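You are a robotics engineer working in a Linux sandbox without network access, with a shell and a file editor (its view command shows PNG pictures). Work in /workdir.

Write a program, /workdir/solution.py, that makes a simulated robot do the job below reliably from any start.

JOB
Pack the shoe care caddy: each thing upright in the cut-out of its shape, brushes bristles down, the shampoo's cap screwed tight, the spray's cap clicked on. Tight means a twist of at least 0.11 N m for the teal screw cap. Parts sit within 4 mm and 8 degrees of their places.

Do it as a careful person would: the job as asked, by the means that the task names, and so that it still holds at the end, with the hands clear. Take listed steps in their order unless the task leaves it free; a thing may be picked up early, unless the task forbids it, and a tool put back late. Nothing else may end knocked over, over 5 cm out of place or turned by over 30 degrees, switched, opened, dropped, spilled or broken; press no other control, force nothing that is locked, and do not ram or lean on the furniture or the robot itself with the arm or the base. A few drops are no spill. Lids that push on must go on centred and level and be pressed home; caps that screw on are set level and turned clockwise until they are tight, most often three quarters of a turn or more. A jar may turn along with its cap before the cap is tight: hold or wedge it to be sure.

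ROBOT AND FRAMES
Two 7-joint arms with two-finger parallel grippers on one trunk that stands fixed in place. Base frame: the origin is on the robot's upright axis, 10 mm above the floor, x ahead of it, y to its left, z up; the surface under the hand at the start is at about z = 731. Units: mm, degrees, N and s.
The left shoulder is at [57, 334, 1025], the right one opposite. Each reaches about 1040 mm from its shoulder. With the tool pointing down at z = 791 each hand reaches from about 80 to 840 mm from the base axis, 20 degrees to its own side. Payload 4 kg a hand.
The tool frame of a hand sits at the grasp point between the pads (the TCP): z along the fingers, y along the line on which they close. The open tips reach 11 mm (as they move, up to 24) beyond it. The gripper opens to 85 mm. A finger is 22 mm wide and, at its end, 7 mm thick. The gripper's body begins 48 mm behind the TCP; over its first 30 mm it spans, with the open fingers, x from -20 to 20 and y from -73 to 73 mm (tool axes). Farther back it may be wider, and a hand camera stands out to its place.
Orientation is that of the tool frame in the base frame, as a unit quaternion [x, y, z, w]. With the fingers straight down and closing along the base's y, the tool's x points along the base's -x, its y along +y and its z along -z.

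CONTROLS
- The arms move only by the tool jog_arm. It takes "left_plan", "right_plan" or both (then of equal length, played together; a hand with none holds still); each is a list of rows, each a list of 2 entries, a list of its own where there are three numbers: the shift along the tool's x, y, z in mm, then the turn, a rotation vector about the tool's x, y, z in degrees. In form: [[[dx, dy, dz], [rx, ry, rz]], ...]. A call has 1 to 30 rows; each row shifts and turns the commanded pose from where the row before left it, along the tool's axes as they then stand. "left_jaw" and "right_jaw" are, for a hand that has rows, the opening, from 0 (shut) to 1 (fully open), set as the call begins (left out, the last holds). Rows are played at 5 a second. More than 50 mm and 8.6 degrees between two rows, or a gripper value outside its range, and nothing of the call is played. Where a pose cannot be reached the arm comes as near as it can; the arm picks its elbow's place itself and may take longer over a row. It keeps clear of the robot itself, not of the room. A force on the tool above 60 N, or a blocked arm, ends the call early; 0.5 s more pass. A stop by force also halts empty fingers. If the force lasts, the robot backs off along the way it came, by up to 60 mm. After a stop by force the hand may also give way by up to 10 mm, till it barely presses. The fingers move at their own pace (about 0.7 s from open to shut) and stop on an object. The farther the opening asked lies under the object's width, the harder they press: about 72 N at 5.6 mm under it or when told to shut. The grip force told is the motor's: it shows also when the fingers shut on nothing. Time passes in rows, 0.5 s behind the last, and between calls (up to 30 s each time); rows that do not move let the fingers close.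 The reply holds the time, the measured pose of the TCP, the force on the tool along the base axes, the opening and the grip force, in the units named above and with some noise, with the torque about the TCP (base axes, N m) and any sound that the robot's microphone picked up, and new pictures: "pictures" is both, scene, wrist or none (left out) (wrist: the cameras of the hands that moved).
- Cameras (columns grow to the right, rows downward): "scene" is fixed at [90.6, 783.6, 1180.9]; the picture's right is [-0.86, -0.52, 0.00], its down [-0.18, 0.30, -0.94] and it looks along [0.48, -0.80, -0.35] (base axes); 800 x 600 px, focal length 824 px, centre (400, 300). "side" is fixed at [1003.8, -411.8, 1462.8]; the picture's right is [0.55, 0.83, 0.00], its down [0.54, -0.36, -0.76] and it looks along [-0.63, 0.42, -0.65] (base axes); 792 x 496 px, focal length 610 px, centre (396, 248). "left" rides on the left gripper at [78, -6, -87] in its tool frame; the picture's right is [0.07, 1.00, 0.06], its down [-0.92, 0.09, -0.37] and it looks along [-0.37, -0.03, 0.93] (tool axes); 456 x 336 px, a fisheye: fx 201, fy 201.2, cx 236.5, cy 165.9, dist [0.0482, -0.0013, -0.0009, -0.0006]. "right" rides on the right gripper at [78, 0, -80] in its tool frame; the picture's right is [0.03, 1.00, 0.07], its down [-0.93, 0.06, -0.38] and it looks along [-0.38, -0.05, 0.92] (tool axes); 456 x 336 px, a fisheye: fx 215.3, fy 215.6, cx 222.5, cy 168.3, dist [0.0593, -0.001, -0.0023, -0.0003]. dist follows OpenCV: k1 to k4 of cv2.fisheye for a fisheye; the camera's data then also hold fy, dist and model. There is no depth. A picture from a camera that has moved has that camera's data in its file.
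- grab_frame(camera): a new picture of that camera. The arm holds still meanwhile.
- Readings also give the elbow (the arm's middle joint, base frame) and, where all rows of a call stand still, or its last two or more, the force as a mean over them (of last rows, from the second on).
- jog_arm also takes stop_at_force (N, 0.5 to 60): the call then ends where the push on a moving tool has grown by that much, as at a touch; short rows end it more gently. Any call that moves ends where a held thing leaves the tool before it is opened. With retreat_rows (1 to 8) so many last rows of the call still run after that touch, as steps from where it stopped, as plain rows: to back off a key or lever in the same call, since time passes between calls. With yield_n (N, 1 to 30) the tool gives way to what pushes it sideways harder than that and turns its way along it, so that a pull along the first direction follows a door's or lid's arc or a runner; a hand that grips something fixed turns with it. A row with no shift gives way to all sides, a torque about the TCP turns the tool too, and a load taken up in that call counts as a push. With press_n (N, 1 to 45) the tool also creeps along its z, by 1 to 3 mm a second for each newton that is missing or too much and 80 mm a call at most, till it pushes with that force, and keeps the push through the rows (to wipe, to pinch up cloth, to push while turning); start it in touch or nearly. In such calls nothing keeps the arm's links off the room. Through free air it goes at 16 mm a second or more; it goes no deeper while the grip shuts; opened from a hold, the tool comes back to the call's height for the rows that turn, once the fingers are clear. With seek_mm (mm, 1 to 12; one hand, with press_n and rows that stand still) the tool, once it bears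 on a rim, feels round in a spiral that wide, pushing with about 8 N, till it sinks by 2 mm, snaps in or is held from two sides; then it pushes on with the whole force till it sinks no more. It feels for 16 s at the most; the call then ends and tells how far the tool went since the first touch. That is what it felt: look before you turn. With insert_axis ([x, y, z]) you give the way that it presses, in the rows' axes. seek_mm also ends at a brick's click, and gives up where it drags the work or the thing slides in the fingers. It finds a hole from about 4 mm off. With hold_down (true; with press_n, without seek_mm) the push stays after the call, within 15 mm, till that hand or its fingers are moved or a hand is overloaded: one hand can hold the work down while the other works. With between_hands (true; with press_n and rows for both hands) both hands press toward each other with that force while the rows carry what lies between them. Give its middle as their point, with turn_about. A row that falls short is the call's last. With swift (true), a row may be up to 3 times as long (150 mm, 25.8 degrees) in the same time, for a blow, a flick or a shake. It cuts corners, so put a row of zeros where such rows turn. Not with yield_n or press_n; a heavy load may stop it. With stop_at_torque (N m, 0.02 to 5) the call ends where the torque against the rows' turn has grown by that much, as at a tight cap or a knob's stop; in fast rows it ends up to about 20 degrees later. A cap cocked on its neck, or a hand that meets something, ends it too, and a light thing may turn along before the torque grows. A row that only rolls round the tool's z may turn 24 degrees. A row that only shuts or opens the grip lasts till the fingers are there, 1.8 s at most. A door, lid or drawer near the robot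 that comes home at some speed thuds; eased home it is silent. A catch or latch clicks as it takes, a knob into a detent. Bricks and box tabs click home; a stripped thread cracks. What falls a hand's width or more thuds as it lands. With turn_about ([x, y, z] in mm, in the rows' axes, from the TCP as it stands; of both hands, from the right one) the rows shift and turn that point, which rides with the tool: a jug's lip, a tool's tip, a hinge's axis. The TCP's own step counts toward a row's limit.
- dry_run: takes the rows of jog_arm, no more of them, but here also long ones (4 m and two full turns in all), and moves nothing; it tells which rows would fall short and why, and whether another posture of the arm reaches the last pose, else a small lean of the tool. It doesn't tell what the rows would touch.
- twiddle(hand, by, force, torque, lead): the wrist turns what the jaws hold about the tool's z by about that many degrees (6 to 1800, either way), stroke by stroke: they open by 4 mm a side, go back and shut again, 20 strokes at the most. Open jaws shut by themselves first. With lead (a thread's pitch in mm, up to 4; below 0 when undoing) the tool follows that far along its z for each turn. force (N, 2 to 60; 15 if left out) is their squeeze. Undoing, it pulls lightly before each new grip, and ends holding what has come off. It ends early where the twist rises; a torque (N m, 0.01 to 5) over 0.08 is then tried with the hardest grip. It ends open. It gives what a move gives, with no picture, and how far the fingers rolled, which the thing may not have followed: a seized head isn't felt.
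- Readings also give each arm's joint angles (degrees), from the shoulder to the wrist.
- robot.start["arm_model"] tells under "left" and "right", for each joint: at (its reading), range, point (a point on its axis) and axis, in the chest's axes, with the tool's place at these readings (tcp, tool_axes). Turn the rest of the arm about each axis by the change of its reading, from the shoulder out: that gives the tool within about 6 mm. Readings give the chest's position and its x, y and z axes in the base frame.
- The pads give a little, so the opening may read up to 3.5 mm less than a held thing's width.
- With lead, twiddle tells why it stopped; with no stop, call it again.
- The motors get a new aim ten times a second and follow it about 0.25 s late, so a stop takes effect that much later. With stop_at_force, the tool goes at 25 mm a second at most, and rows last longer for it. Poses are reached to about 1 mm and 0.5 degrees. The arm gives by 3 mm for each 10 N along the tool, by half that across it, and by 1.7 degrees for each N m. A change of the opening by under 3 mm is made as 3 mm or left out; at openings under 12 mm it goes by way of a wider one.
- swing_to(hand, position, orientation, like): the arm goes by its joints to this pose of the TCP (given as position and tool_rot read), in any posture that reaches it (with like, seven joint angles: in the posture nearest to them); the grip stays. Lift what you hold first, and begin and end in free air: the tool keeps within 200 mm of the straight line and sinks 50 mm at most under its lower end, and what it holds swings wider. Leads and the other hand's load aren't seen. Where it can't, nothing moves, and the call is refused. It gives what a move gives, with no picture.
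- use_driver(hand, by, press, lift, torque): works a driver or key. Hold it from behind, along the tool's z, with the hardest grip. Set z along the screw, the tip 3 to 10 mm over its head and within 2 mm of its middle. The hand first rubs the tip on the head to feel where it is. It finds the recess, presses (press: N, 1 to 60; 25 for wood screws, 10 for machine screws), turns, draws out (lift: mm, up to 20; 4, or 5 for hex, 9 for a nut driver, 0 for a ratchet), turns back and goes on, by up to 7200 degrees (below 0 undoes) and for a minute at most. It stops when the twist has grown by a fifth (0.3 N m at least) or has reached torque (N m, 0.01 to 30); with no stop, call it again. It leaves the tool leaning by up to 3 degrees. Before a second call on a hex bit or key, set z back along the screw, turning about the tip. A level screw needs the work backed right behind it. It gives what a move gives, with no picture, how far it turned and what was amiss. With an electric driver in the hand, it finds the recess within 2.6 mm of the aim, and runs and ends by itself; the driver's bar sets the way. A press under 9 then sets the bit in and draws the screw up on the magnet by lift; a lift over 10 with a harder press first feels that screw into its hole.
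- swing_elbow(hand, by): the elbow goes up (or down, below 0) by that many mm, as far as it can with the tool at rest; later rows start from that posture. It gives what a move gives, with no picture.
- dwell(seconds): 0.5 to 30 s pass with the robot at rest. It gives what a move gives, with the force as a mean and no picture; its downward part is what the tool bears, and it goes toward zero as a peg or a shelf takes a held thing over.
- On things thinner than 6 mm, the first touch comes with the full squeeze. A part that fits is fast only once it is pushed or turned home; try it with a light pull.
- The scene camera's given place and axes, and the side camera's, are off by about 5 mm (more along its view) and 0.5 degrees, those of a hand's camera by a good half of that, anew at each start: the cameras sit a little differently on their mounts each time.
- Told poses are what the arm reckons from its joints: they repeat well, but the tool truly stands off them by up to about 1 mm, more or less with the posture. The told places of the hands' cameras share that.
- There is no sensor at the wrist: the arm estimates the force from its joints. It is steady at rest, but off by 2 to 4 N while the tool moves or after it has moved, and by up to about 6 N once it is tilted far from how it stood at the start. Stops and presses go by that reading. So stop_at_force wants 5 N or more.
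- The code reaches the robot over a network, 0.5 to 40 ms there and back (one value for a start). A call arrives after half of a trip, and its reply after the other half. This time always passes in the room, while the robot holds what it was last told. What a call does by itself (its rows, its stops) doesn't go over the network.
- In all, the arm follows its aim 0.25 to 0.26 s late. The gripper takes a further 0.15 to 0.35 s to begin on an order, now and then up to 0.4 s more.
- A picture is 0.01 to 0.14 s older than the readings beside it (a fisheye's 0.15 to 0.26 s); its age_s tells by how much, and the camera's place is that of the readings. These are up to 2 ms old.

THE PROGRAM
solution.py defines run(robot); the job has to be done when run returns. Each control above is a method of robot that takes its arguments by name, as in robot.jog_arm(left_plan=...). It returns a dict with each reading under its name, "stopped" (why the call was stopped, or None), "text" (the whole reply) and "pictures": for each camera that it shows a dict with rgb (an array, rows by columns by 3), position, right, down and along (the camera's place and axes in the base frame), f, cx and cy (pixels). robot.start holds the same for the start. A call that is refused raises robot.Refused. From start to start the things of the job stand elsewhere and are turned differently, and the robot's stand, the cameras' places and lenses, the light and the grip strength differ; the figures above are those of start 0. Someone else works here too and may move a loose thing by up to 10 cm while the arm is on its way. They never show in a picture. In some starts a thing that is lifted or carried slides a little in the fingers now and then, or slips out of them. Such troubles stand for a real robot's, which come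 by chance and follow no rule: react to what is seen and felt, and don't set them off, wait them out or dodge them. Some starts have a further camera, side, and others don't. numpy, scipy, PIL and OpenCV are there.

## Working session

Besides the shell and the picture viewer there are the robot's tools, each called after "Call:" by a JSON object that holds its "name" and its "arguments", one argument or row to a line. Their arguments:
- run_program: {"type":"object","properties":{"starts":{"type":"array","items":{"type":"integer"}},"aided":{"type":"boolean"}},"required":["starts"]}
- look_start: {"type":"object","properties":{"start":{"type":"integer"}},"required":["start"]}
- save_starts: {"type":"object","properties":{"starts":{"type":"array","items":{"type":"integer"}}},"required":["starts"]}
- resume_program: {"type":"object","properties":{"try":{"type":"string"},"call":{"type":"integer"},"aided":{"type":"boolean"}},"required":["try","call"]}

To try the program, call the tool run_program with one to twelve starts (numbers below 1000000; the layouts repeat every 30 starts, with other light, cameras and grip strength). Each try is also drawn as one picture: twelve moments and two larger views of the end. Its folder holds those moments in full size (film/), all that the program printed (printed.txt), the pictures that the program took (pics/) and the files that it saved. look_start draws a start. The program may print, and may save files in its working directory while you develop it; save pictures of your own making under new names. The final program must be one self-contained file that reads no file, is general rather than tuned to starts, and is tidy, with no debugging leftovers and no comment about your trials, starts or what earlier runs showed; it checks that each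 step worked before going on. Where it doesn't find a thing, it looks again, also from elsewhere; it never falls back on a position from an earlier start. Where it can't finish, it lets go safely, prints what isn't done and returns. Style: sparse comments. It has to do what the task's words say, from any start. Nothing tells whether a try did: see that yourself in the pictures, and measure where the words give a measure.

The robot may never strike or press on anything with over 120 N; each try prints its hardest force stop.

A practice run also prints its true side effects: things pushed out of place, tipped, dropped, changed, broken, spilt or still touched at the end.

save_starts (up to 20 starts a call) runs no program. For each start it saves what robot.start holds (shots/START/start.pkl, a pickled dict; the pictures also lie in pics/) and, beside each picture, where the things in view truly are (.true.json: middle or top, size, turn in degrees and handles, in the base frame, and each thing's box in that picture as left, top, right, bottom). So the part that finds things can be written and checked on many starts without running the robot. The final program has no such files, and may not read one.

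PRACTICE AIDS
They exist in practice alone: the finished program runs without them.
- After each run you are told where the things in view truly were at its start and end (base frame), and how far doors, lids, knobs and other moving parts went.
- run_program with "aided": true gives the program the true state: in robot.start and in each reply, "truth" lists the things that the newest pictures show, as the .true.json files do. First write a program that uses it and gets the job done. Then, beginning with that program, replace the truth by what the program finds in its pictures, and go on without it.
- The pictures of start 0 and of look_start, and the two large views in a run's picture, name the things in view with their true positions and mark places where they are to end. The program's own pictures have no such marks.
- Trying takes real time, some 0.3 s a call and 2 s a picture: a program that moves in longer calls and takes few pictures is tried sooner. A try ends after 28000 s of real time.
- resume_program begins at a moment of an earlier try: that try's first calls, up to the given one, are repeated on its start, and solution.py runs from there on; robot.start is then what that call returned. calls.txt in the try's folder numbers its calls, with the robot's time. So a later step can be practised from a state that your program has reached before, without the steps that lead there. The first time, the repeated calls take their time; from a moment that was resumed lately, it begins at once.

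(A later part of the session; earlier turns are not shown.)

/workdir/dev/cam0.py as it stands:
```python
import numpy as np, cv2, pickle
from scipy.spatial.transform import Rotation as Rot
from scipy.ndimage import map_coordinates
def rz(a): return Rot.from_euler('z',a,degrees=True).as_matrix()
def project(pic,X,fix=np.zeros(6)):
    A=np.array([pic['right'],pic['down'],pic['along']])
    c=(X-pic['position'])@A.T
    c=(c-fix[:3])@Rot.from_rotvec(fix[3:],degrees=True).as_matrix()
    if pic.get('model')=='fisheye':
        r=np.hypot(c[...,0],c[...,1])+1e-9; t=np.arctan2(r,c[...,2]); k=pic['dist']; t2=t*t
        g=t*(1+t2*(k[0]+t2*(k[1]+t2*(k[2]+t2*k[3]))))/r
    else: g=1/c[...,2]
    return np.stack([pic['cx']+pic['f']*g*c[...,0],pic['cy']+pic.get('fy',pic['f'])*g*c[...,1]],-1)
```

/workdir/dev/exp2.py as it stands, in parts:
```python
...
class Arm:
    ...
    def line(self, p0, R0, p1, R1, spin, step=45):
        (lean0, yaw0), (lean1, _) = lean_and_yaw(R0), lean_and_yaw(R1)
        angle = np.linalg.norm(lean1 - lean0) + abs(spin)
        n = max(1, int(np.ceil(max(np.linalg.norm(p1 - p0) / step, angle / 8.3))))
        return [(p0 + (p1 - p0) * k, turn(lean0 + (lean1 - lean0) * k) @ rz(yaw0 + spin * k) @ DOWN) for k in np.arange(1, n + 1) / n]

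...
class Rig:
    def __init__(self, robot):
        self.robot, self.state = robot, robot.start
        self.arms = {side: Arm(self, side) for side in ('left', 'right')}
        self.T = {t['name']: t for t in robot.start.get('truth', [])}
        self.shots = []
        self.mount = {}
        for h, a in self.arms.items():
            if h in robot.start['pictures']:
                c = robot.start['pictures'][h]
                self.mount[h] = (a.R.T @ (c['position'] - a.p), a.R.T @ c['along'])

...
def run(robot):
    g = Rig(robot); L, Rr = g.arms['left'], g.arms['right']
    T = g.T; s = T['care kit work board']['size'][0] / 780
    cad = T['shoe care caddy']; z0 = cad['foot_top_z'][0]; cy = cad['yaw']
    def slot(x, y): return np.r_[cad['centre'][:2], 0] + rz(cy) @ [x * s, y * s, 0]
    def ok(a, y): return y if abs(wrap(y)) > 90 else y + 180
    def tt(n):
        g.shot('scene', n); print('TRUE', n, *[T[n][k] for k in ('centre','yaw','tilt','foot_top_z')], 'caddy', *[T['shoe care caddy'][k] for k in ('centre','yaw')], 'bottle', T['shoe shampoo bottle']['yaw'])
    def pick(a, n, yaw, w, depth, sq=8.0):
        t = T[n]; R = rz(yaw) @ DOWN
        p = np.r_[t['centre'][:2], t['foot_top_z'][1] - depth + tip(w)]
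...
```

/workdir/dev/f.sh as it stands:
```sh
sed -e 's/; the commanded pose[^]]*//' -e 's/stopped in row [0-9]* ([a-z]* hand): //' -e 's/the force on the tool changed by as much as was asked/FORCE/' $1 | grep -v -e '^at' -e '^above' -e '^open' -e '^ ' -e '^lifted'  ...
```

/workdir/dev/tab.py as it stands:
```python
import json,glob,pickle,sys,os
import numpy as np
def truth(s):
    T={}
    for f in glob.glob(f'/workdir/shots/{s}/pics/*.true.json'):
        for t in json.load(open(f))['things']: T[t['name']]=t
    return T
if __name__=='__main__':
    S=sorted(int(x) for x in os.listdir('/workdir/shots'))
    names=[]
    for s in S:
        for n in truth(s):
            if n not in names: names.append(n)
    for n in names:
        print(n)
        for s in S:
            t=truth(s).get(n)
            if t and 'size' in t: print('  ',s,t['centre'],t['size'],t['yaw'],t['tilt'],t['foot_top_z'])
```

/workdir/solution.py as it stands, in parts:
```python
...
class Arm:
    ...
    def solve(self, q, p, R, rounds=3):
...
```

```bash
cd /workdir
python3 - <<'E'
import sys,os; sys.path.insert(0,'dev')
from tab import truth
from cam0 import *
S=sorted(int(x) for x in os.listdir('shots'))
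names=list(truth(0))[1:11]
D={s:(truth(s),pickle.load(open(f'shots/{s}/start.pkl','rb'))['pictures']['scene']) for s in S}
rows=[[],[],[]]
for n in names:
    c=[]
    for s,(T,p) in D.items():
        t=T[n];X=np.array(t['centre']);d=X-p['position'];u=project(p,X)
        if t['tilt'] or not(60<u[0]<740 and 60<u[1]<520):continue
        sc=T['care kit work board']['size'][0]/780
        el=np.degrees(np.arcsin(-d[2]/np.linalg.norm(d)));az=np.degrees(np.arctan2(d[1],d[0]))
        face=abs(np.sin(np.radians(az-t['yaw'])))
        c.append((np.linalg.norm(d)/p['f']/sc*(1+el/40)*(1+(3*(1-face) if 'brush' in n or 'bottle' in n else 0)),s,el,az,sc))
    c.sort()
    tall=n in names[:3]
    for _,s,el,az,sc in c[:2 if tall else 1]:
        T,p=D[s];t=T[n];k=5
        W=65 if 'sole' in n else 45 if 'oval' in n else 35
        xs=np.arange(-W,W,1/k);zs=np.arange(130 if tall else 70,-15,-1/k)
        if 'brush' in n: az=t['yaw']+90
        r=np.array([np.sin(np.radians(az)),-np.cos(np.radians(az)),0])
        G=(xs[None,:,None]*r+zs[:,None,None]*[0,0,1])*sc+[*t['centre'][:2],t['foot_top_z'][0]]
        uv=project(p,G).astype(np.float32)
        im=cv2.remap(p['rgb'][...,::-1].copy(),uv[...,0],uv[...,1],cv2.INTER_CUBIC);im=cv2.convertScaleAbs(im,alpha=1.3)
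        for z in range(0,130,10):
            y=int((zs[0]-z)*k);cv2.line(im,(0,y),(22,y),(0,255,255));cv2.putText(im,str(z),(0,y-2),0,.35,(0,255,255))
        cv2.putText(im,'el %d'%el,(40,14),0,.5,(0,255,255))
        rows[0 if tall else 1 if names.index(n)<7 else 2].append(im)
R=[np.hstack(r) for r in rows];w=max(r.shape[1] for r in R)
cv2.imwrite('viz/a.png',np.vstack([cv2.copyMakeBorder(r,0,0,0,w-r.shape[1],0) for r in R]))
E
```

```text
Traceback (most recent call last):
  File "<stdin>", line 13, in <module>
KeyError: 'care kit work board'
```

View /workdir/viz/a.png

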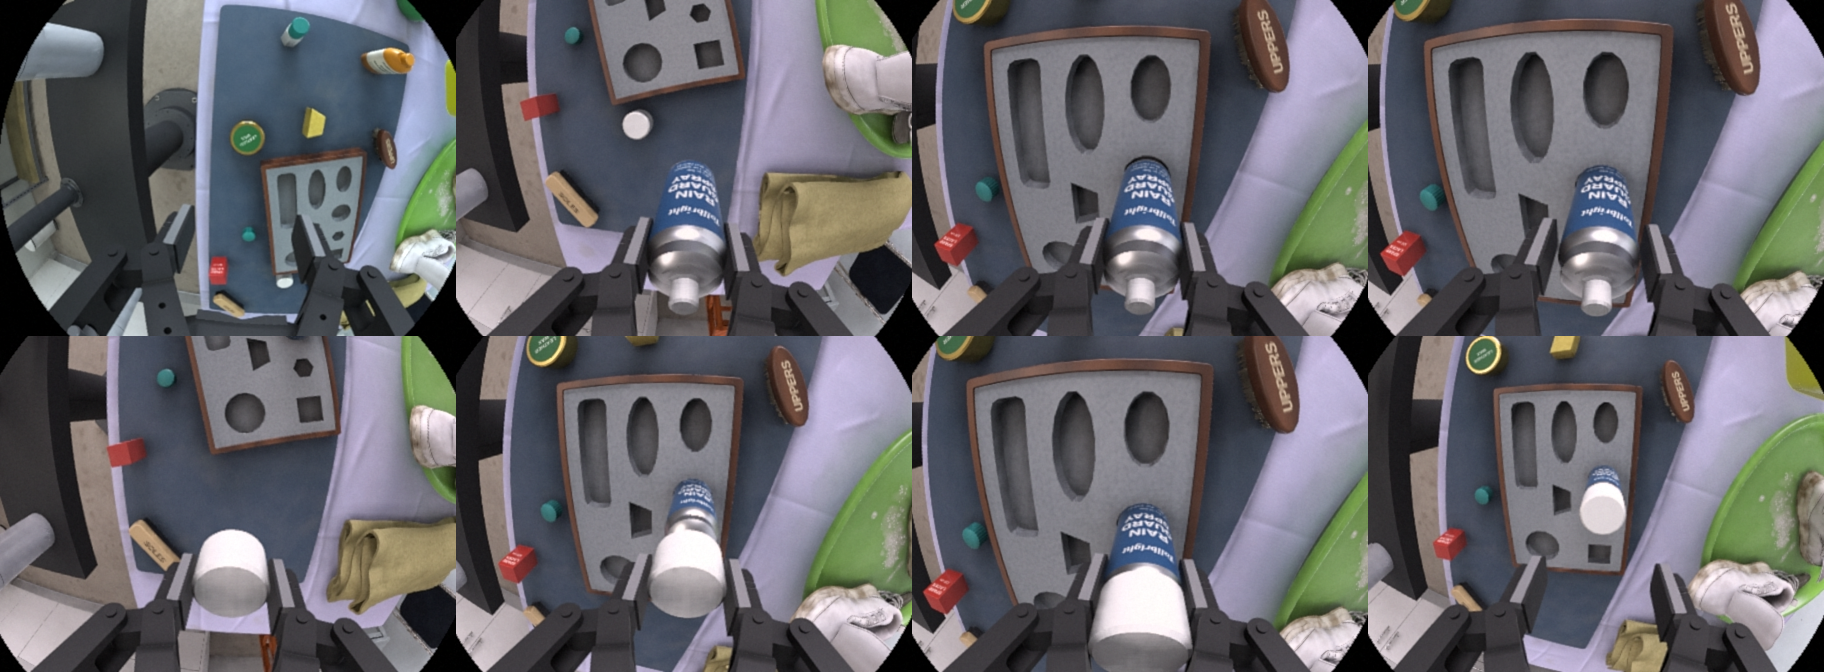

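```bash
cd /workdir; python3 - <<'E'
import sys,os; sys.path.insert(0,'dev')
from tab import truth
from cam0 import *
S=sorted(int(x) for x in os.listdir('shots'))
names=list(truth(0))[1:11]
D={s:(truth(s),pickle.load(open(f'shots/{s}/start.pkl','rb'))['pictures']['scene']) for s in S}
rows=[[],[]]
for n in names:
    c=[]
    for s,(T,p) in D.items():
        if n not in T or 'care kit work board' not in T: continue
        t=T[n];X=np.array(t['centre']);d=X-p['position'];u=project(p,X)
        if t['tilt'] or not(60<u[0]<740 and 60<u[1]<520):continue
        sc=T['care kit work board']['size'][0]/780
        el=np.degrees(np.arcsin(-d[2]/np.linalg.norm(d)));az=np.degrees(np.arctan2(d[1],d[0]))
        face=abs(np.sin(np.radians(az-t['yaw'])))
        c.append((np.linalg.norm(d)/p['f']/sc*(1+el/40)*(1+(3*(1-face) if 'brush' in n or 'bottle' in n else 0)),s,el,az,sc))
    c.sort()
    tall=n in names[:4]
    for _,s,el,az,sc in c[:1]:
        T,p=D[s];t=T[n];k=5
        W=65 if 'sole' in n else 45 if 'oval' in n else 35
        xs=np.arange(-W,W,1/k);zs=np.arange(130 if tall else 55,-15,-1/k)
        if 'brush' in n: az=t['yaw']+90
        r=np.array([np.sin(np.radians(az)),-np.cos(np.radians(az)),0])
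        G=(xs[None,:,None]*r+zs[:,None,None]*[0,0,1])*sc+[*t['centre'][:2],t['foot_top_z'][0]]
        uv=project(p,G).astype(np.float32)
        im=cv2.remap(p['rgb'][...,::-1].copy(),uv[...,0],uv[...,1],cv2.INTER_CUBIC);im=cv2.convertScaleAbs(im,alpha=1.3)
        for z in range(0,130,10):
            y=int((zs[0]-z)*k);cv2.line(im,(0,y),(22,y),(0,255,255));cv2.putText(im,str(z),(0,y-2),0,.35,(0,255,255))
        cv2.putText(im,'el %d'%el,(40,14),0,.5,(0,255,255))
        rows[0 if tall else 1].append(im)
rows[0].append(np.vstack([rows[1].pop(),rows[1].pop(),np.zeros((25,350,3),np.uint8)]))
R=[np.hstack(r) for r in rows];w=max(r.shape[1] for r in R)
cv2.imwrite('viz/elev.png',np.vstack([cv2.copyMakeBorder(r,0,0,0,w-r.shape[1],0) for r in R]))
E
```

```text
(no output)
```

View /workdir/viz/elev.png

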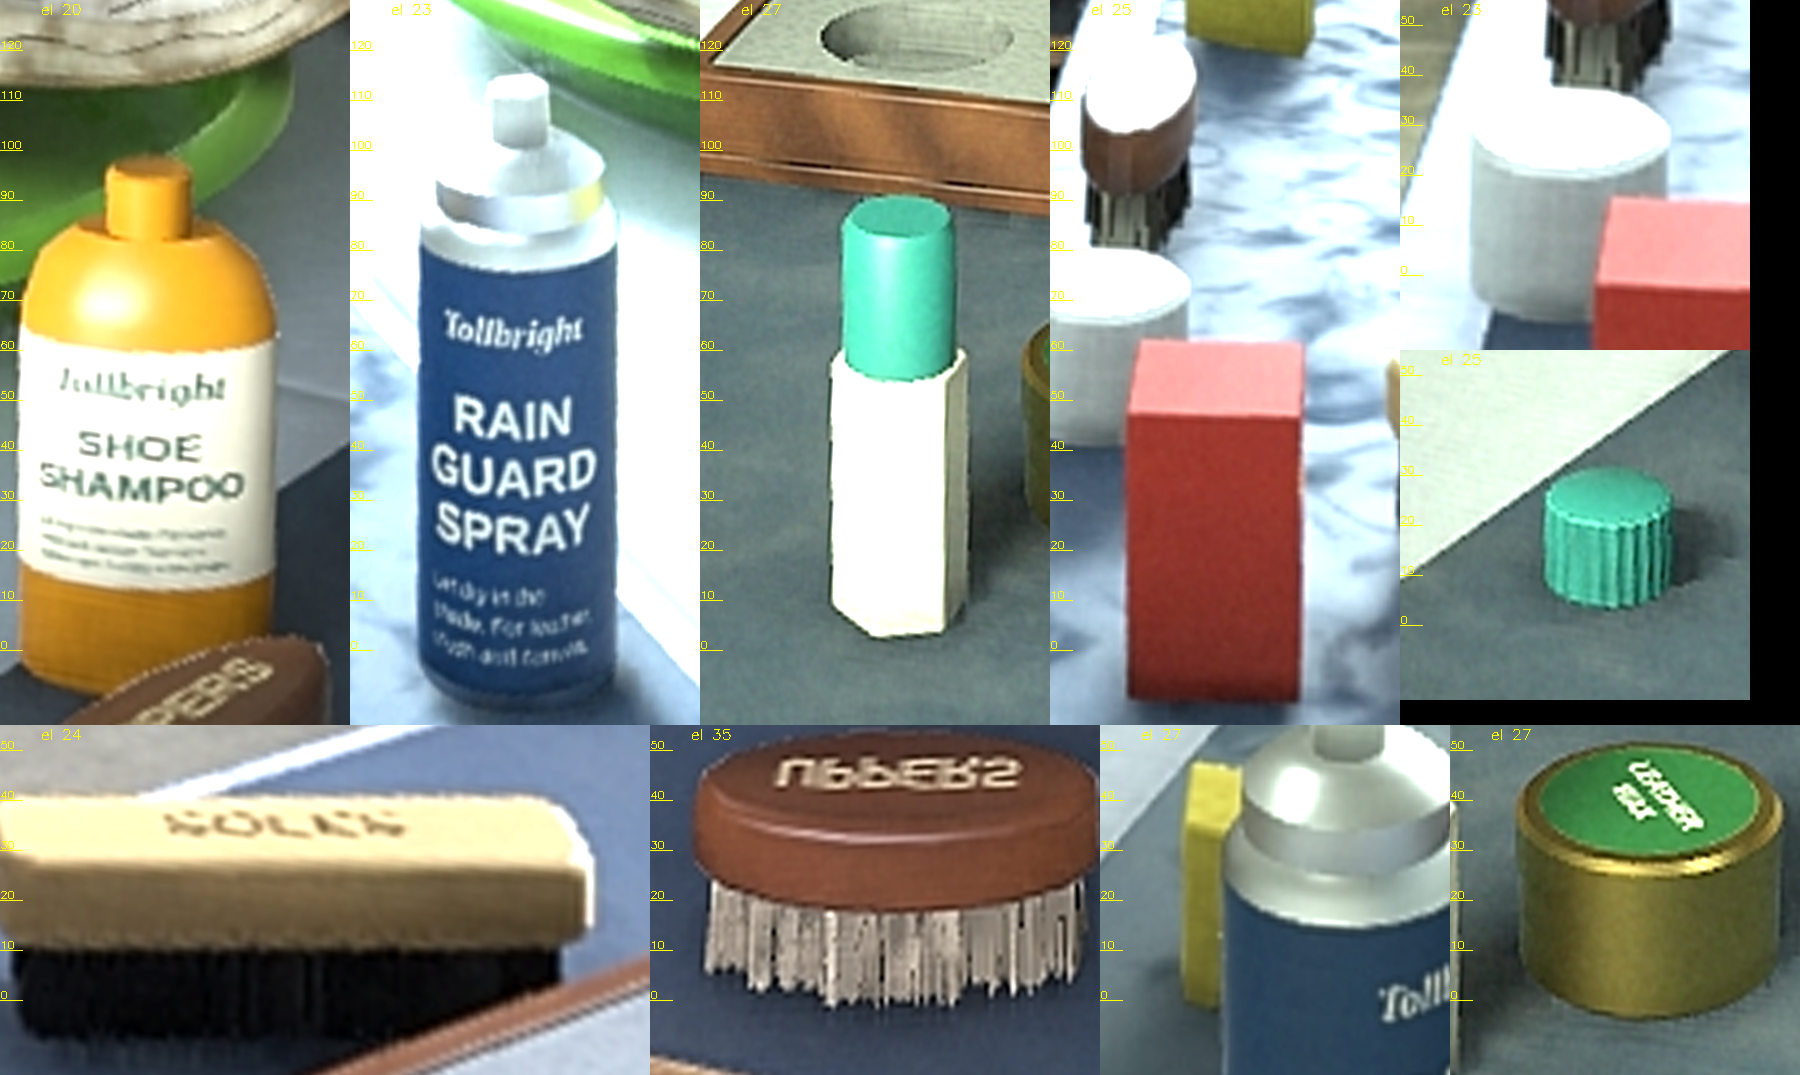

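```bash
cd /workdir
cat > dev/m1_motion.py <<'E'
"""Packs the shoe care caddy, finding everything with the two hand cameras."""
from dataclasses import dataclass
from functools import cached_property, lru_cache
from itertools import product

import cv2
import numpy as np
from scipy import ndimage
from scipy.optimize import least_squares, linear_sum_assignment
from scipy.spatial import ConvexHull, cKDTree
from scipy.spatial.transform import Rotation

UP = np.array([0.0, 0.0, 1.0])
DOWN = np.diag([-1.0, 1.0, -1.0])
STILL = [[0.0, 0.0, 0.0], [0.0, 0.0, 0.0]]
OPEN = 85.0


class Setback(Exception):
    """A step did not work; the scene has to be looked at again."""


# ---------------------------------------------------------------- geometry

def norm(v):
    return np.linalg.norm(v, axis=-1)


def unit(v):
    v = np.asarray(v, float)
    return v / np.maximum(norm(v), 1e-9)[..., None]


def dot(a, b):
    return (a * b).sum(-1)


def wrap(angle, period=360.0):
    return (angle + period / 2) % period - period / 2


def angle_between(a, b):
    return np.degrees(np.arccos(np.clip(dot(unit(a), unit(b)), -1, 1)))


def turn(vector):
    return Rotation.from_rotvec(np.array(vector, float), degrees=True).as_matrix()


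def turn_of(R):
    return Rotation.from_matrix(R).as_rotvec(degrees=True)


def rz(angle):
    c, s = np.cos(np.radians(angle)), np.sin(np.radians(angle))
    return np.array([[c, -s, 0], [s, c, 0], [0, 0, 1.0]])


def swing(a, b):
    """Rotation vector of the shortest turn from direction a to direction b."""
    return unit(np.cross(a, b)) * angle_between(a, b)


def heading(v):
    return np.degrees(np.arctan2(v[1], v[0]))


def lean_and_yaw(R):
    lean = swing(-UP, R[:, 2])
    return lean, heading(turn(-lean) @ -R[:, 0])


def at_height(xy, z):
    xy = np.asarray(xy, float)[..., :2]
    return np.concatenate([xy, np.broadcast_to(z, xy.shape[:-1])[..., None]], -1)


@dataclass
class Pose:
    p: np.ndarray
    R: np.ndarray

    def __matmul__(self, other):
        return Pose(self.p + self.R @ other.p, self.R @ other.R)

    def __call__(self, points):
        return points @ self.R.T + self.p

    def __add__(self, shift):
        return Pose(self.p + shift, self.R)

    @property
    def inverse(self):
        return Pose(-self.p @ self.R, self.R.T)

    @property
    def tilt(self):
        return angle_between(self.R[:, 2], UP)

    def turned(self, vector, about):
        R = turn(vector)
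        return Pose(about + R @ (self.p - about), R @ self.R)


def line(a, b, spin=None, step=45.0, twist=8.0):
    """Tool poses from a to b, one for each row; spin is the change of yaw on the way."""
    (lean_a, yaw_a), (lean_b, yaw_b) = lean_and_yaw(a.R), lean_and_yaw(b.R)
    spin = wrap(yaw_b - yaw_a) if spin is None else spin
    rows = max(norm(b.p - a.p) / step, (norm(lean_b - lean_a) + abs(spin)) / twist, 1)
    return [Pose(a.p + (b.p - a.p) * k, turn(lean_a + (lean_b - lean_a) * k) @ rz(yaw_a + spin * k) @ DOWN)
            for k in np.linspace(0, 1, int(np.ceil(rows)) + 1)[1:]]


# ---------------------------------------------------------------- robot

def tip_reach(opening):
    """How far the finger tips stand beyond the TCP; their linkage swings forward as they close."""
    return np.sqrt(57.15 ** 2 - (opening / 2 - 4.9) ** 2) - 32.0


def box_points(x, y, z, gap):
    grid = np.stack(np.meshgrid(*[np.linspace(a, b, int(abs(b - a) / gap) + 2) for a, b in (x, y, z)]), -1)
    shell = np.ones(grid.shape[:3], bool)
    shell[1:-1, 1:-1, 1:-1] = False
    return grid[shell]


def finger_boxes(opening):
    half, tip = opening / 2, tip_reach(opening)
    boxes = [((-11, 11), (half, half + 8), (tip - 12, tip)),
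             ((-11, 11), (half, half + 12), (tip - 28, tip - 12)),
             ((-13, 13), (half, half + 18), (tip - 40, tip - 28)),
             ((-19, 19), (half + 1, half + 33), (-55, tip - 40)),
             ((-20, 20), (0, 73), (-100, -52))]
    return [(x, (side * y[0], side * y[1]), z) for x, y, z in boxes for side in (1, -1)]


@lru_cache(maxsize=None)
def hand_points(opening):
    """Points on the gripper, its cameras and the wrist, in the tool frame."""
    boxes = finger_boxes(opening)
    parts = [box_points(*box, 8) for box in boxes[:6]] + [box_points(*box, 14) for box in boxes[6:]]
    parts += [box_points((62, 104), (-20, 20), (-112, -70), 14), box_points((-58, -36), (-18, 18), (-128, -86), 14),
              box_points((40, 88), (-52, 52), (-165, -130), 22)]
    parts += [at_height(ellipse(44, 44, 14), z) for z in range(-100, -330, -28)]
    return np.concatenate(parts)


class Arm:
    def __init__(self, rig, side):
        self.rig, self.side = rig, side
        start = rig.robot.start
        model = {key: np.array(value, float) for key, value in start['arm_model'][side].items()}
        chest = Pose(np.array(start['chest position']), np.array(start['chest axes']).T)
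        self.zero, self.limits = model['at'], model['range']
        self.pivots, self.axes = chest(model['point']), unit(model['axis'] @ chest.R.T)
        self.home = chest @ Pose(model['tcp'], model['tool_axes'].T)
        self.shoulder = self.pivots[1]
        self.upper, self.fore, self.hand = norm(np.diff([*self.pivots[1::2], self.home.p], axis=0))
        self.reach = self.upper + self.fore - 7
        self.aim = self.pose
        self.load = None
        self.grasp = None

    def read(self, name):
        return np.array(self.rig.state[f'{self.side}_{name}'], float)

    @property
    def pose(self):
        return Pose(self.read('position'), Rotation.from_quat(self.read('tool_rot')).as_matrix())

    @property
    def opening(self):
        return float(self.read('gripper_width'))

    def stretch(self, p, R):
        return p - R[..., 2] * self.hand - self.shoulder

    def strain(self, p, R):
        """Cost of holding the tool at these poses with the elbow up; infinite where it can't."""
        span = self.stretch(p, R)
        length, out = norm(span), unit(span)
        along = (self.upper ** 2 - self.fore ** 2 + length ** 2) / (2 * length)
        rise = np.sqrt(np.maximum(self.upper ** 2 - along ** 2, 0))
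        elbow = out * along[..., None] + unit(UP - out * out[..., 2:]) * rise[..., None]
        forearm = span - elbow
        bend = angle_between(forearm, R[..., 2])
        roll = np.abs(np.degrees(np.arctan2(dot(forearm, R[..., 1]), dot(forearm, R[..., 0]))))
        able = (length < self.reach) & (length > 300) & (norm(span[..., :2]) > 170)
        able &= (bend > 22) & (bend < 108) & (roll < 158)
        return np.where(able, np.maximum(length - self.reach + 20, 0) / 20 + np.maximum(roll - 130, 0) / 40, np.inf)

    def within_reach(self, pose):
        """The pose, with the tool leant toward the shoulder as far as the arm's length asks for."""
        for _ in range(6):
            span = self.stretch(pose.p, pose.R)
            excess = norm(span) - self.reach - 2
            if excess < 0.05:
                break
            axis = np.cross(pose.R[:, 2], unit(span))
            pose = pose.turned(unit(axis) * np.degrees(excess / self.hand / max(norm(axis), 0.5)), pose.p)
        return pose

    def follow(self, joints, pose):
        """The joint angles after the smallest change that brings the tool to a near pose."""
        for _ in range(3):
            link, pivots, axes = Pose(np.zeros(3), np.eye(3)), [], []
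            for pivot, axis, R in zip(self.pivots, self.axes, turn(self.axes * (joints - self.zero)[:, None])):
                pivots.append(link(pivot))
                axes.append(link.R @ axis)
                link = link @ Pose(pivot - R @ pivot, R)
            tool = link @ self.home
            J = np.hstack([np.cross(axes, tool.p - pivots) / 300, axes]).T
            miss = np.r_[(pose.p - tool.p) / 300, np.radians(turn_of(pose.R @ tool.R.T))]
            joints = joints + np.degrees(J.T @ np.linalg.solve(J @ J.T + 1e-3 * np.eye(6), miss))
        return joints

    def spin_to(self, goal):
        """The change of yaw, the short or the long way round, that keeps the wrist off its stops."""
        short = wrap(lean_and_yaw(goal.R)[1] - lean_and_yaw(self.aim.R)[1])
        options = []
        for spin in (short, short - np.copysign(360, short)):
            joints, slack = self.read('joint angles'), np.inf
            for pose in line(self.aim, goal, spin, 90, 25):
                joints = self.follow(joints, self.within_reach(pose))
                slack = min(slack, *(self.limits[5:, 1] - np.abs(joints[5:])))
            options.append((slack, spin))
            if slack > 4:
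                break
        slack, spin = max(options)
        return spin, slack

    def raise_elbow(self):
        self.rig.call('swing_elbow', hand=self.side, by=300)
        self.aim = self.pose

    def play(self, poses, jaw=None, rest=0, **options):
        rows, last = [], self.aim
        for pose in map(self.within_reach, poses):
            step = last.inverse @ pose
            parts = 1 + int(norm(turn_of(step.R)) > (25 if options.get('swift') else 8.5))
            rows += [[(step.p / parts).tolist(), (turn_of(step.R) / parts).tolist()]] * parts
            last = pose
        rows += [STILL] * rest
        if jaw is not None:
            options[f'{self.side}_jaw'] = float(np.clip(jaw / OPEN, 0, 1))
        for first in range(0, len(rows), 30):
            reply = self.rig.call('jog_arm', **{f'{self.side}_plan': rows[first:first + 30]}, **options)
            if reply['stopped']:
                break
        # Rows start from the commanded pose, which is not told: it is tracked, and drawn toward the readings.
        miss = last.inverse @ self.pose
        lost = reply['stopped'] or 'press_n' in options or norm(miss.p) > 2.5 or norm(turn_of(miss.R)) > 1.5
        share = 1.0 if lost else 0.35
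        self.aim = last @ Pose(miss.p * share, turn(turn_of(miss.R) * share))
        return reply

    def move(self, goal, step=45.0, **options):
        return self.play(line(self.aim, goal, step=step), **options)

    def set_jaw(self, opening):
        return self.play([], jaw=opening, rest=2)


class Rig:
    def __init__(self, robot):
        self.robot, self.state = robot, robot.start
        self.sounds = []
        self.arms = [Arm(self, side) for side in ('left', 'right')]

    def call(self, control, **arguments):
        reply = getattr(self.robot, control)(**arguments)
        if 'left_position' in reply:
            self.state = reply
        self.sounds += [row for row in reply['text'].splitlines() if row.startswith('heard')]
        return reply

    def other(self, arm):
        return self.arms[arm is self.arms[0]]
E
cat > dev/m2_shapes.py <<'E'


# ---------------------------------------------------------------- shapes

def ellipse(a, b, count=32):
    angles = np.arange(count) * 2 * np.pi / count
    return np.c_[a * np.cos(angles), b * np.sin(angles)]


def circle(radius):
    return ellipse(radius, radius)


def rectangle(a, b):
    return np.array([[a, b], [-a, b], [-a, -b], [a, -b]], float)


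def rounded(a, b, radius):
    arcs = ellipse(radius, radius, 12)[(np.arange(4)[:, None] * 3 + np.arange(4)) % 12]
    return (rectangle(a - radius, b - radius)[:, None] + arcs).reshape(-1, 2)


def along(starts, ends, gap):
    """Evenly spread points on segments: the points, their segment and the length each stands for."""
    lengths = norm(ends - starts)
    counts = np.maximum(np.round(lengths / gap), 1).astype(int)
    index = np.repeat(np.arange(len(counts)), counts)
    share = (np.arange(len(index)) - (np.cumsum(counts) - counts)[index] + 0.5) / counts[index]
    return starts[index] + (ends - starts)[index] * share[:, None], index, (lengths / counts)[index]


@dataclass
class Kind:
    """A thing at the kit's nominal size.

    parts: convex stacks of rings (height, outline, colour of the surface from the ring on).
    symmetry: the turn about its axis that maps it on itself, 0 if it is round.
    grips: (direction in which the jaws close or None for any, height of the grip, cost).
    """
    parts: list
    symmetry: int
    colour: str
    grips: list
    squeeze: float = 7.0
    underside: str = 'any'

    @property
    def outline(self):
        return max((ring[1] for part in self.parts for ring in part), key=lambda o: np.ptp(o, axis=0).prod())


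BOTTLE = ellipse(25.5, 14.7)
HEXAGON = ellipse(14, 14, 6) @ rz(30)[:2, :2]
SQUARE = rectangle(17, 17)
WEDGE = np.array([[23, -12], [13.8, 12], [-13.8, 12], [-23, -12]])
KINDS = {
    'sole brush': Kind([[(18, rounded(59, 16, 8), 'tan'), (33, rounded(59, 16, 8), 'tan'),
                         (36, rounded(56, 13.5, 6), 'tan')],
                        [(0, rounded(55, 12.5, 6), 'black'), (18, rounded(55, 12.5, 6), 'black')]],
                       180, 'tan', [(90, 26, 0)], underside='black'),
    'oval brush': Kind([[(18, ellipse(40.25, 15.7), 'brown'), (33, ellipse(40.25, 15.7), 'brown'),
                         (36, ellipse(37.5, 13.5), 'brown')],
                        [(0, ellipse(37, 12.5), 'bristle'), (18, ellipse(37, 12.5), 'bristle')]],
                       180, 'brown', [(90, 26, 0)], underside='bristle'),
    'wax tin': Kind([[(0, circle(26.9), 'gold'), (28, circle(26.9), 'gold'), (30.4, circle(24.8), 'gold'),
                      (30.5, circle(22), 'green')]],
                    0, 'tin', [(None, 24.5, 0)], underside='gold'),
    'eraser': Kind([[(0, WEDGE, 'yellow'), (34, WEDGE, 'yellow')]],
                   360, 'yellow', [(90, 25, 0), (0, 25, 4)], squeeze=5.0, underside='yellow'),
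    'lace packet': Kind([[(0, SQUARE, 'red'), (56, SQUARE, 'red')]],
                        90, 'red', [(0, 42, 0), (90, 42, 0)], squeeze=3.0, underside='red'),
    'whitener stick': Kind([[(0, HEXAGON, 'white'), (50, HEXAGON, 'white')],
                            [(50, circle(11.4), 'teal'), (74, circle(11.4), 'teal'), (78, circle(10), 'teal')]],
                           60, 'teal', [(a, 42, 0 if a % 60 == 0 else 4) for a in range(0, 180, 30)],
                           underside='white'),
    'shampoo': Kind([[(0, BOTTLE, 'orange'), (21.5, BOTTLE, 'label'), (70, BOTTLE, 'orange'), (73, BOTTLE, 'orange'),
                      (83, BOTTLE * 0.85, 'orange'), (88, BOTTLE * 0.62, 'orange')],
                     [(88, circle(8.7), 'orange'), (100, circle(8.7), 'orange')]],
                    180, 'orange', [(90, 62, 0), (0, 62, 3)], underside='orange'),
    'screw cap': Kind([[(0, circle(12.8), 'teal'), (18, circle(12.8), 'teal')]],
                      0, 'teal', [(None, 11.5, 0)], underside='teal'),
    'spray can': Kind([[(0, circle(20), 'blue'), (87, circle(20), 'steel'), (92, circle(17), 'steel')],
                       [(92, circle(17), 'steel'), (99, circle(17), 'steel'), (106, circle(7), 'steel')],
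                       [(106, circle(6), 'white'), (115, circle(6), 'white')]],
                      0, 'blue', [(None, 75, 0)]),
    'spray cap': Kind([[(0, circle(20.4), 'white'), (28.5, circle(20.4), 'white'), (30, circle(19), 'white')]],
                      0, 'white', [(None, 18, 0)], squeeze=5.0, underside='white'),
}
CAPPED = {'screw cap': ('shampoo', 88.0), 'spray cap': ('spray can', 91.0)}
CADDY_RIM, CADDY_FOAM = rectangle(140, 95), rectangle(132.5, 87.5)
RIM_TOP, FOAM_TOP, CUT_FLOOR, CUT_PLAY, BOARD_THICKNESS = 28.0, 26.0, 12.2, 0.8, 12.0


class Shape:
    def __init__(self, parts, scale=1.0, underside='any'):
        self.faces, self.colours, self.first, edges = [], [], [], []
        for part in parts:
            rings = [at_height(outline, z) * scale for z, outline, _ in part]
            count, base = len(rings[0]), len(self.faces)
            self.first.append(base)
            self.faces += [rings[0][::-1], rings[-1]]
            self.colours += [underside, part[-1][2]]
            for level, ring in enumerate(rings):
                band = base + 2 + level * count
                for i in range(count):
                    j, top = (i + 1) % count, level == len(rings) - 1
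                    edges.append((ring[i], ring[j], band - count + i if level else base, base + 1 if top else band + i))
                    if not top:
                        self.faces.append(np.array([ring[i], ring[j], rings[level + 1][j], rings[level + 1][i]]))
                        self.colours.append(part[level][2])
                        edges.append((ring[j], rings[level + 1][j], band + i, band + j))
        self.colours = np.array(self.colours)
        self.middles = np.array([face.mean(0) for face in self.faces])
        areas = np.array([np.cross(face, np.roll(face, -1, 0)).sum(0) / 2 for face in self.faces])
        self.normals = unit(areas)
        self.offsets = dot(self.normals, self.middles)
        starts, ends, *sides = map(np.array, zip(*edges))
        self.corners = np.unique(starts, axis=0)
        self.height = self.corners[:, 2].max()
        self.centre = UP * self.height / 2
        self.radius = norm(self.corners - self.centre).max()
        self.edge_points, index, self.edge_lengths = along(starts, ends, 3.0)
        self.edge_ways, self.edge_faces = unit(ends - starts)[index], np.array(sides).T[index]
        self.skin, self.skin_faces = self.scatter(norm(areas), 500)

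    def scatter(self, areas, count):
        random = np.random.default_rng(0)
        faces = np.searchsorted(np.cumsum(areas) / areas.sum(), (np.arange(count) + 0.5) / count)
        points = []
        for face in faces:
            ring, (share, depth) = self.faces[face], random.random(2)
            i = random.integers(len(ring))
            rim = ring[i] * share + ring[i - 1] * (1 - share)
            points.append(self.middles[face] + (rim - self.middles[face]) * np.sqrt(depth))
        return np.array(points), faces

    def first_hit(self, eye, points):
        """The share of the way from the eye to each point at which the ray enters the shape."""
        rate = (points - eye) @ self.normals.T
        share = (self.offsets - self.normals @ eye - 0.3) / np.where(rate == 0, 1e-9, rate)
        enter = np.maximum.reduceat(np.where(rate < 0, share, 0), self.first, axis=1)
        leave = np.minimum.reduceat(np.where(rate >= 0, share, np.inf), self.first, axis=1)
        return np.where(enter < leave, enter, np.inf).min(1)

    def contour(self, eye):
        """Visible edges: points, outward normals across the view, colours on both sides, weights."""
        front = (self.normals @ eye > self.offsets)[self.edge_faces]
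        faces = np.where(front[:, :1], self.edge_faces, self.edge_faces[:, ::-1])
        rim = front[:, 0] != front[:, 1]
        crease = dot(*self.normals[faces.T]) < 0.55
        keep = rim | front[:, 0] & (crease | np.not_equal(*self.colours[faces.T]))
        points, faces, rim = self.edge_points[keep], faces[keep], rim[keep]
        across = np.cross(self.edge_ways[keep], unit(points - eye))
        weights = norm(across) * self.edge_lengths[keep]
        across = unit(across) * np.sign(dot(across, points - self.middles[faces[:, 0]]))[:, None]
        inner = self.colours[faces[:, 0]]
        outer = np.where(rim, 'ground', self.colours[faces[:, 1]])
        seen = np.ones(len(points), bool)
        if len(self.first) > 1:
            seen = self.first_hit(eye, points) > 1
            outer[rim & np.isfinite(self.first_hit(eye, points + 2 * across))] = 'any'
        return points[seen], across[seen], inner[seen], outer[seen], weights[seen]

    def surface(self, eye):
        """Visible surface points, their colours and weights."""
        facing = dot(self.normals[self.skin_faces], unit(eye - self.skin))
        seen = facing > 0.15
        if len(self.first) > 1:
            seen[seen] = self.first_hit(eye, self.skin[seen]) > 1
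        return self.skin[seen], self.colours[self.skin_faces[seen]], facing[seen]


@lru_cache(maxsize=None)
def finger_shape(opening):
    parts = []
    for x, y, z in finger_boxes(opening):
        outline = rectangle(x[1] + 2, abs(y[1] - y[0]) / 2 + 1.5) + [0, np.mean(y)]
        parts.append([(z[0] - 2, outline, 'any'), (z[1] + 2, outline, 'any')])
    return Shape(parts)
E
```

```text
(no output)
```

```bash
cd /workdir && ls -la . dev runs | head -80
```

```text
.:
total 48
drwxr-xr-x  8 agent agent 4096 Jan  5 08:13 .
drwxr-xr-x 22 root  root  4096 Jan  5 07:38 ..
drwxr-xr-x  2 agent agent 4096 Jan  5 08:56 dev
drwxr-xr-x  2 agent agent 4096 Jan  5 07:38 pics
drwxr-xr-x 10 agent agent 4096 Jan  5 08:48 runs
drwxr-xr-x 42 agent agent 4096 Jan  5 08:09 shots
-rw-r--r--  1 agent agent 9117 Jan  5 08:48 solution.py
drwxr-xr-x  3 agent agent 4096 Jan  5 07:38 start0
drwxr-xr-x  2 agent agent 4096 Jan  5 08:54 viz

dev:
total 76
drwxr-xr-x 2 agent agent  4096 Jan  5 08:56 .
drwxr-xr-x 8 agent agent  4096 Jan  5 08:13 ..
-rw-r--r-- 1 agent agent   847 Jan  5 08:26 ba0.pkl
-rw-r--r-- 1 agent agent  3094 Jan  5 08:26 ba0.py
-rw-r--r-- 1 agent agent  2103 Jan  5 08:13 base0.py
-rw-r--r-- 1 agent agent   688 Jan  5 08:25 cam0.py
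-rw-r--r-- 1 agent agent  9768 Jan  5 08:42 exp2.py
-rw-r--r-- 1 agent agent   234 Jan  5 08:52 f.sh
-rw-r--r-- 1 agent agent 10622 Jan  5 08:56 m1_motion.py
-rw-r--r-- 1 agent agent  9415 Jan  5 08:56 m2_shapes.py
-rw-r--r-- 1 agent agent  5864 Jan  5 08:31 motion.py
-rw-r--r-- 1 agent agent   591 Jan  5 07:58 tab.py

runs:
total 40
drwxr-xr-x 10 agent agent 4096 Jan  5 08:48 .
drwxr-xr-x  8 agent agent 4096 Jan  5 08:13 ..
drwxr-xr-x  3 agent agent 4096 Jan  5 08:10 003_start19
drwxr-xr-x  4 agent agent 4096 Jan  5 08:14 004_start0
drwxr-xr-x  4 agent agent 4096 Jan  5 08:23 005_start20
drwxr-xr-x  4 agent agent 4096 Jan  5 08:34 006_start0
drwxr-xr-x  4 agent agent 4096 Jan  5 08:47 007_start0
drwxr-xr-x  4 agent agent 4096 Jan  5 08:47 007_start28
drwxr-xr-x  4 agent agent 4096 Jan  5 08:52 008_start14
drwxr-xr-x  4 agent agent 4096 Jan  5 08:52 008_start30
```

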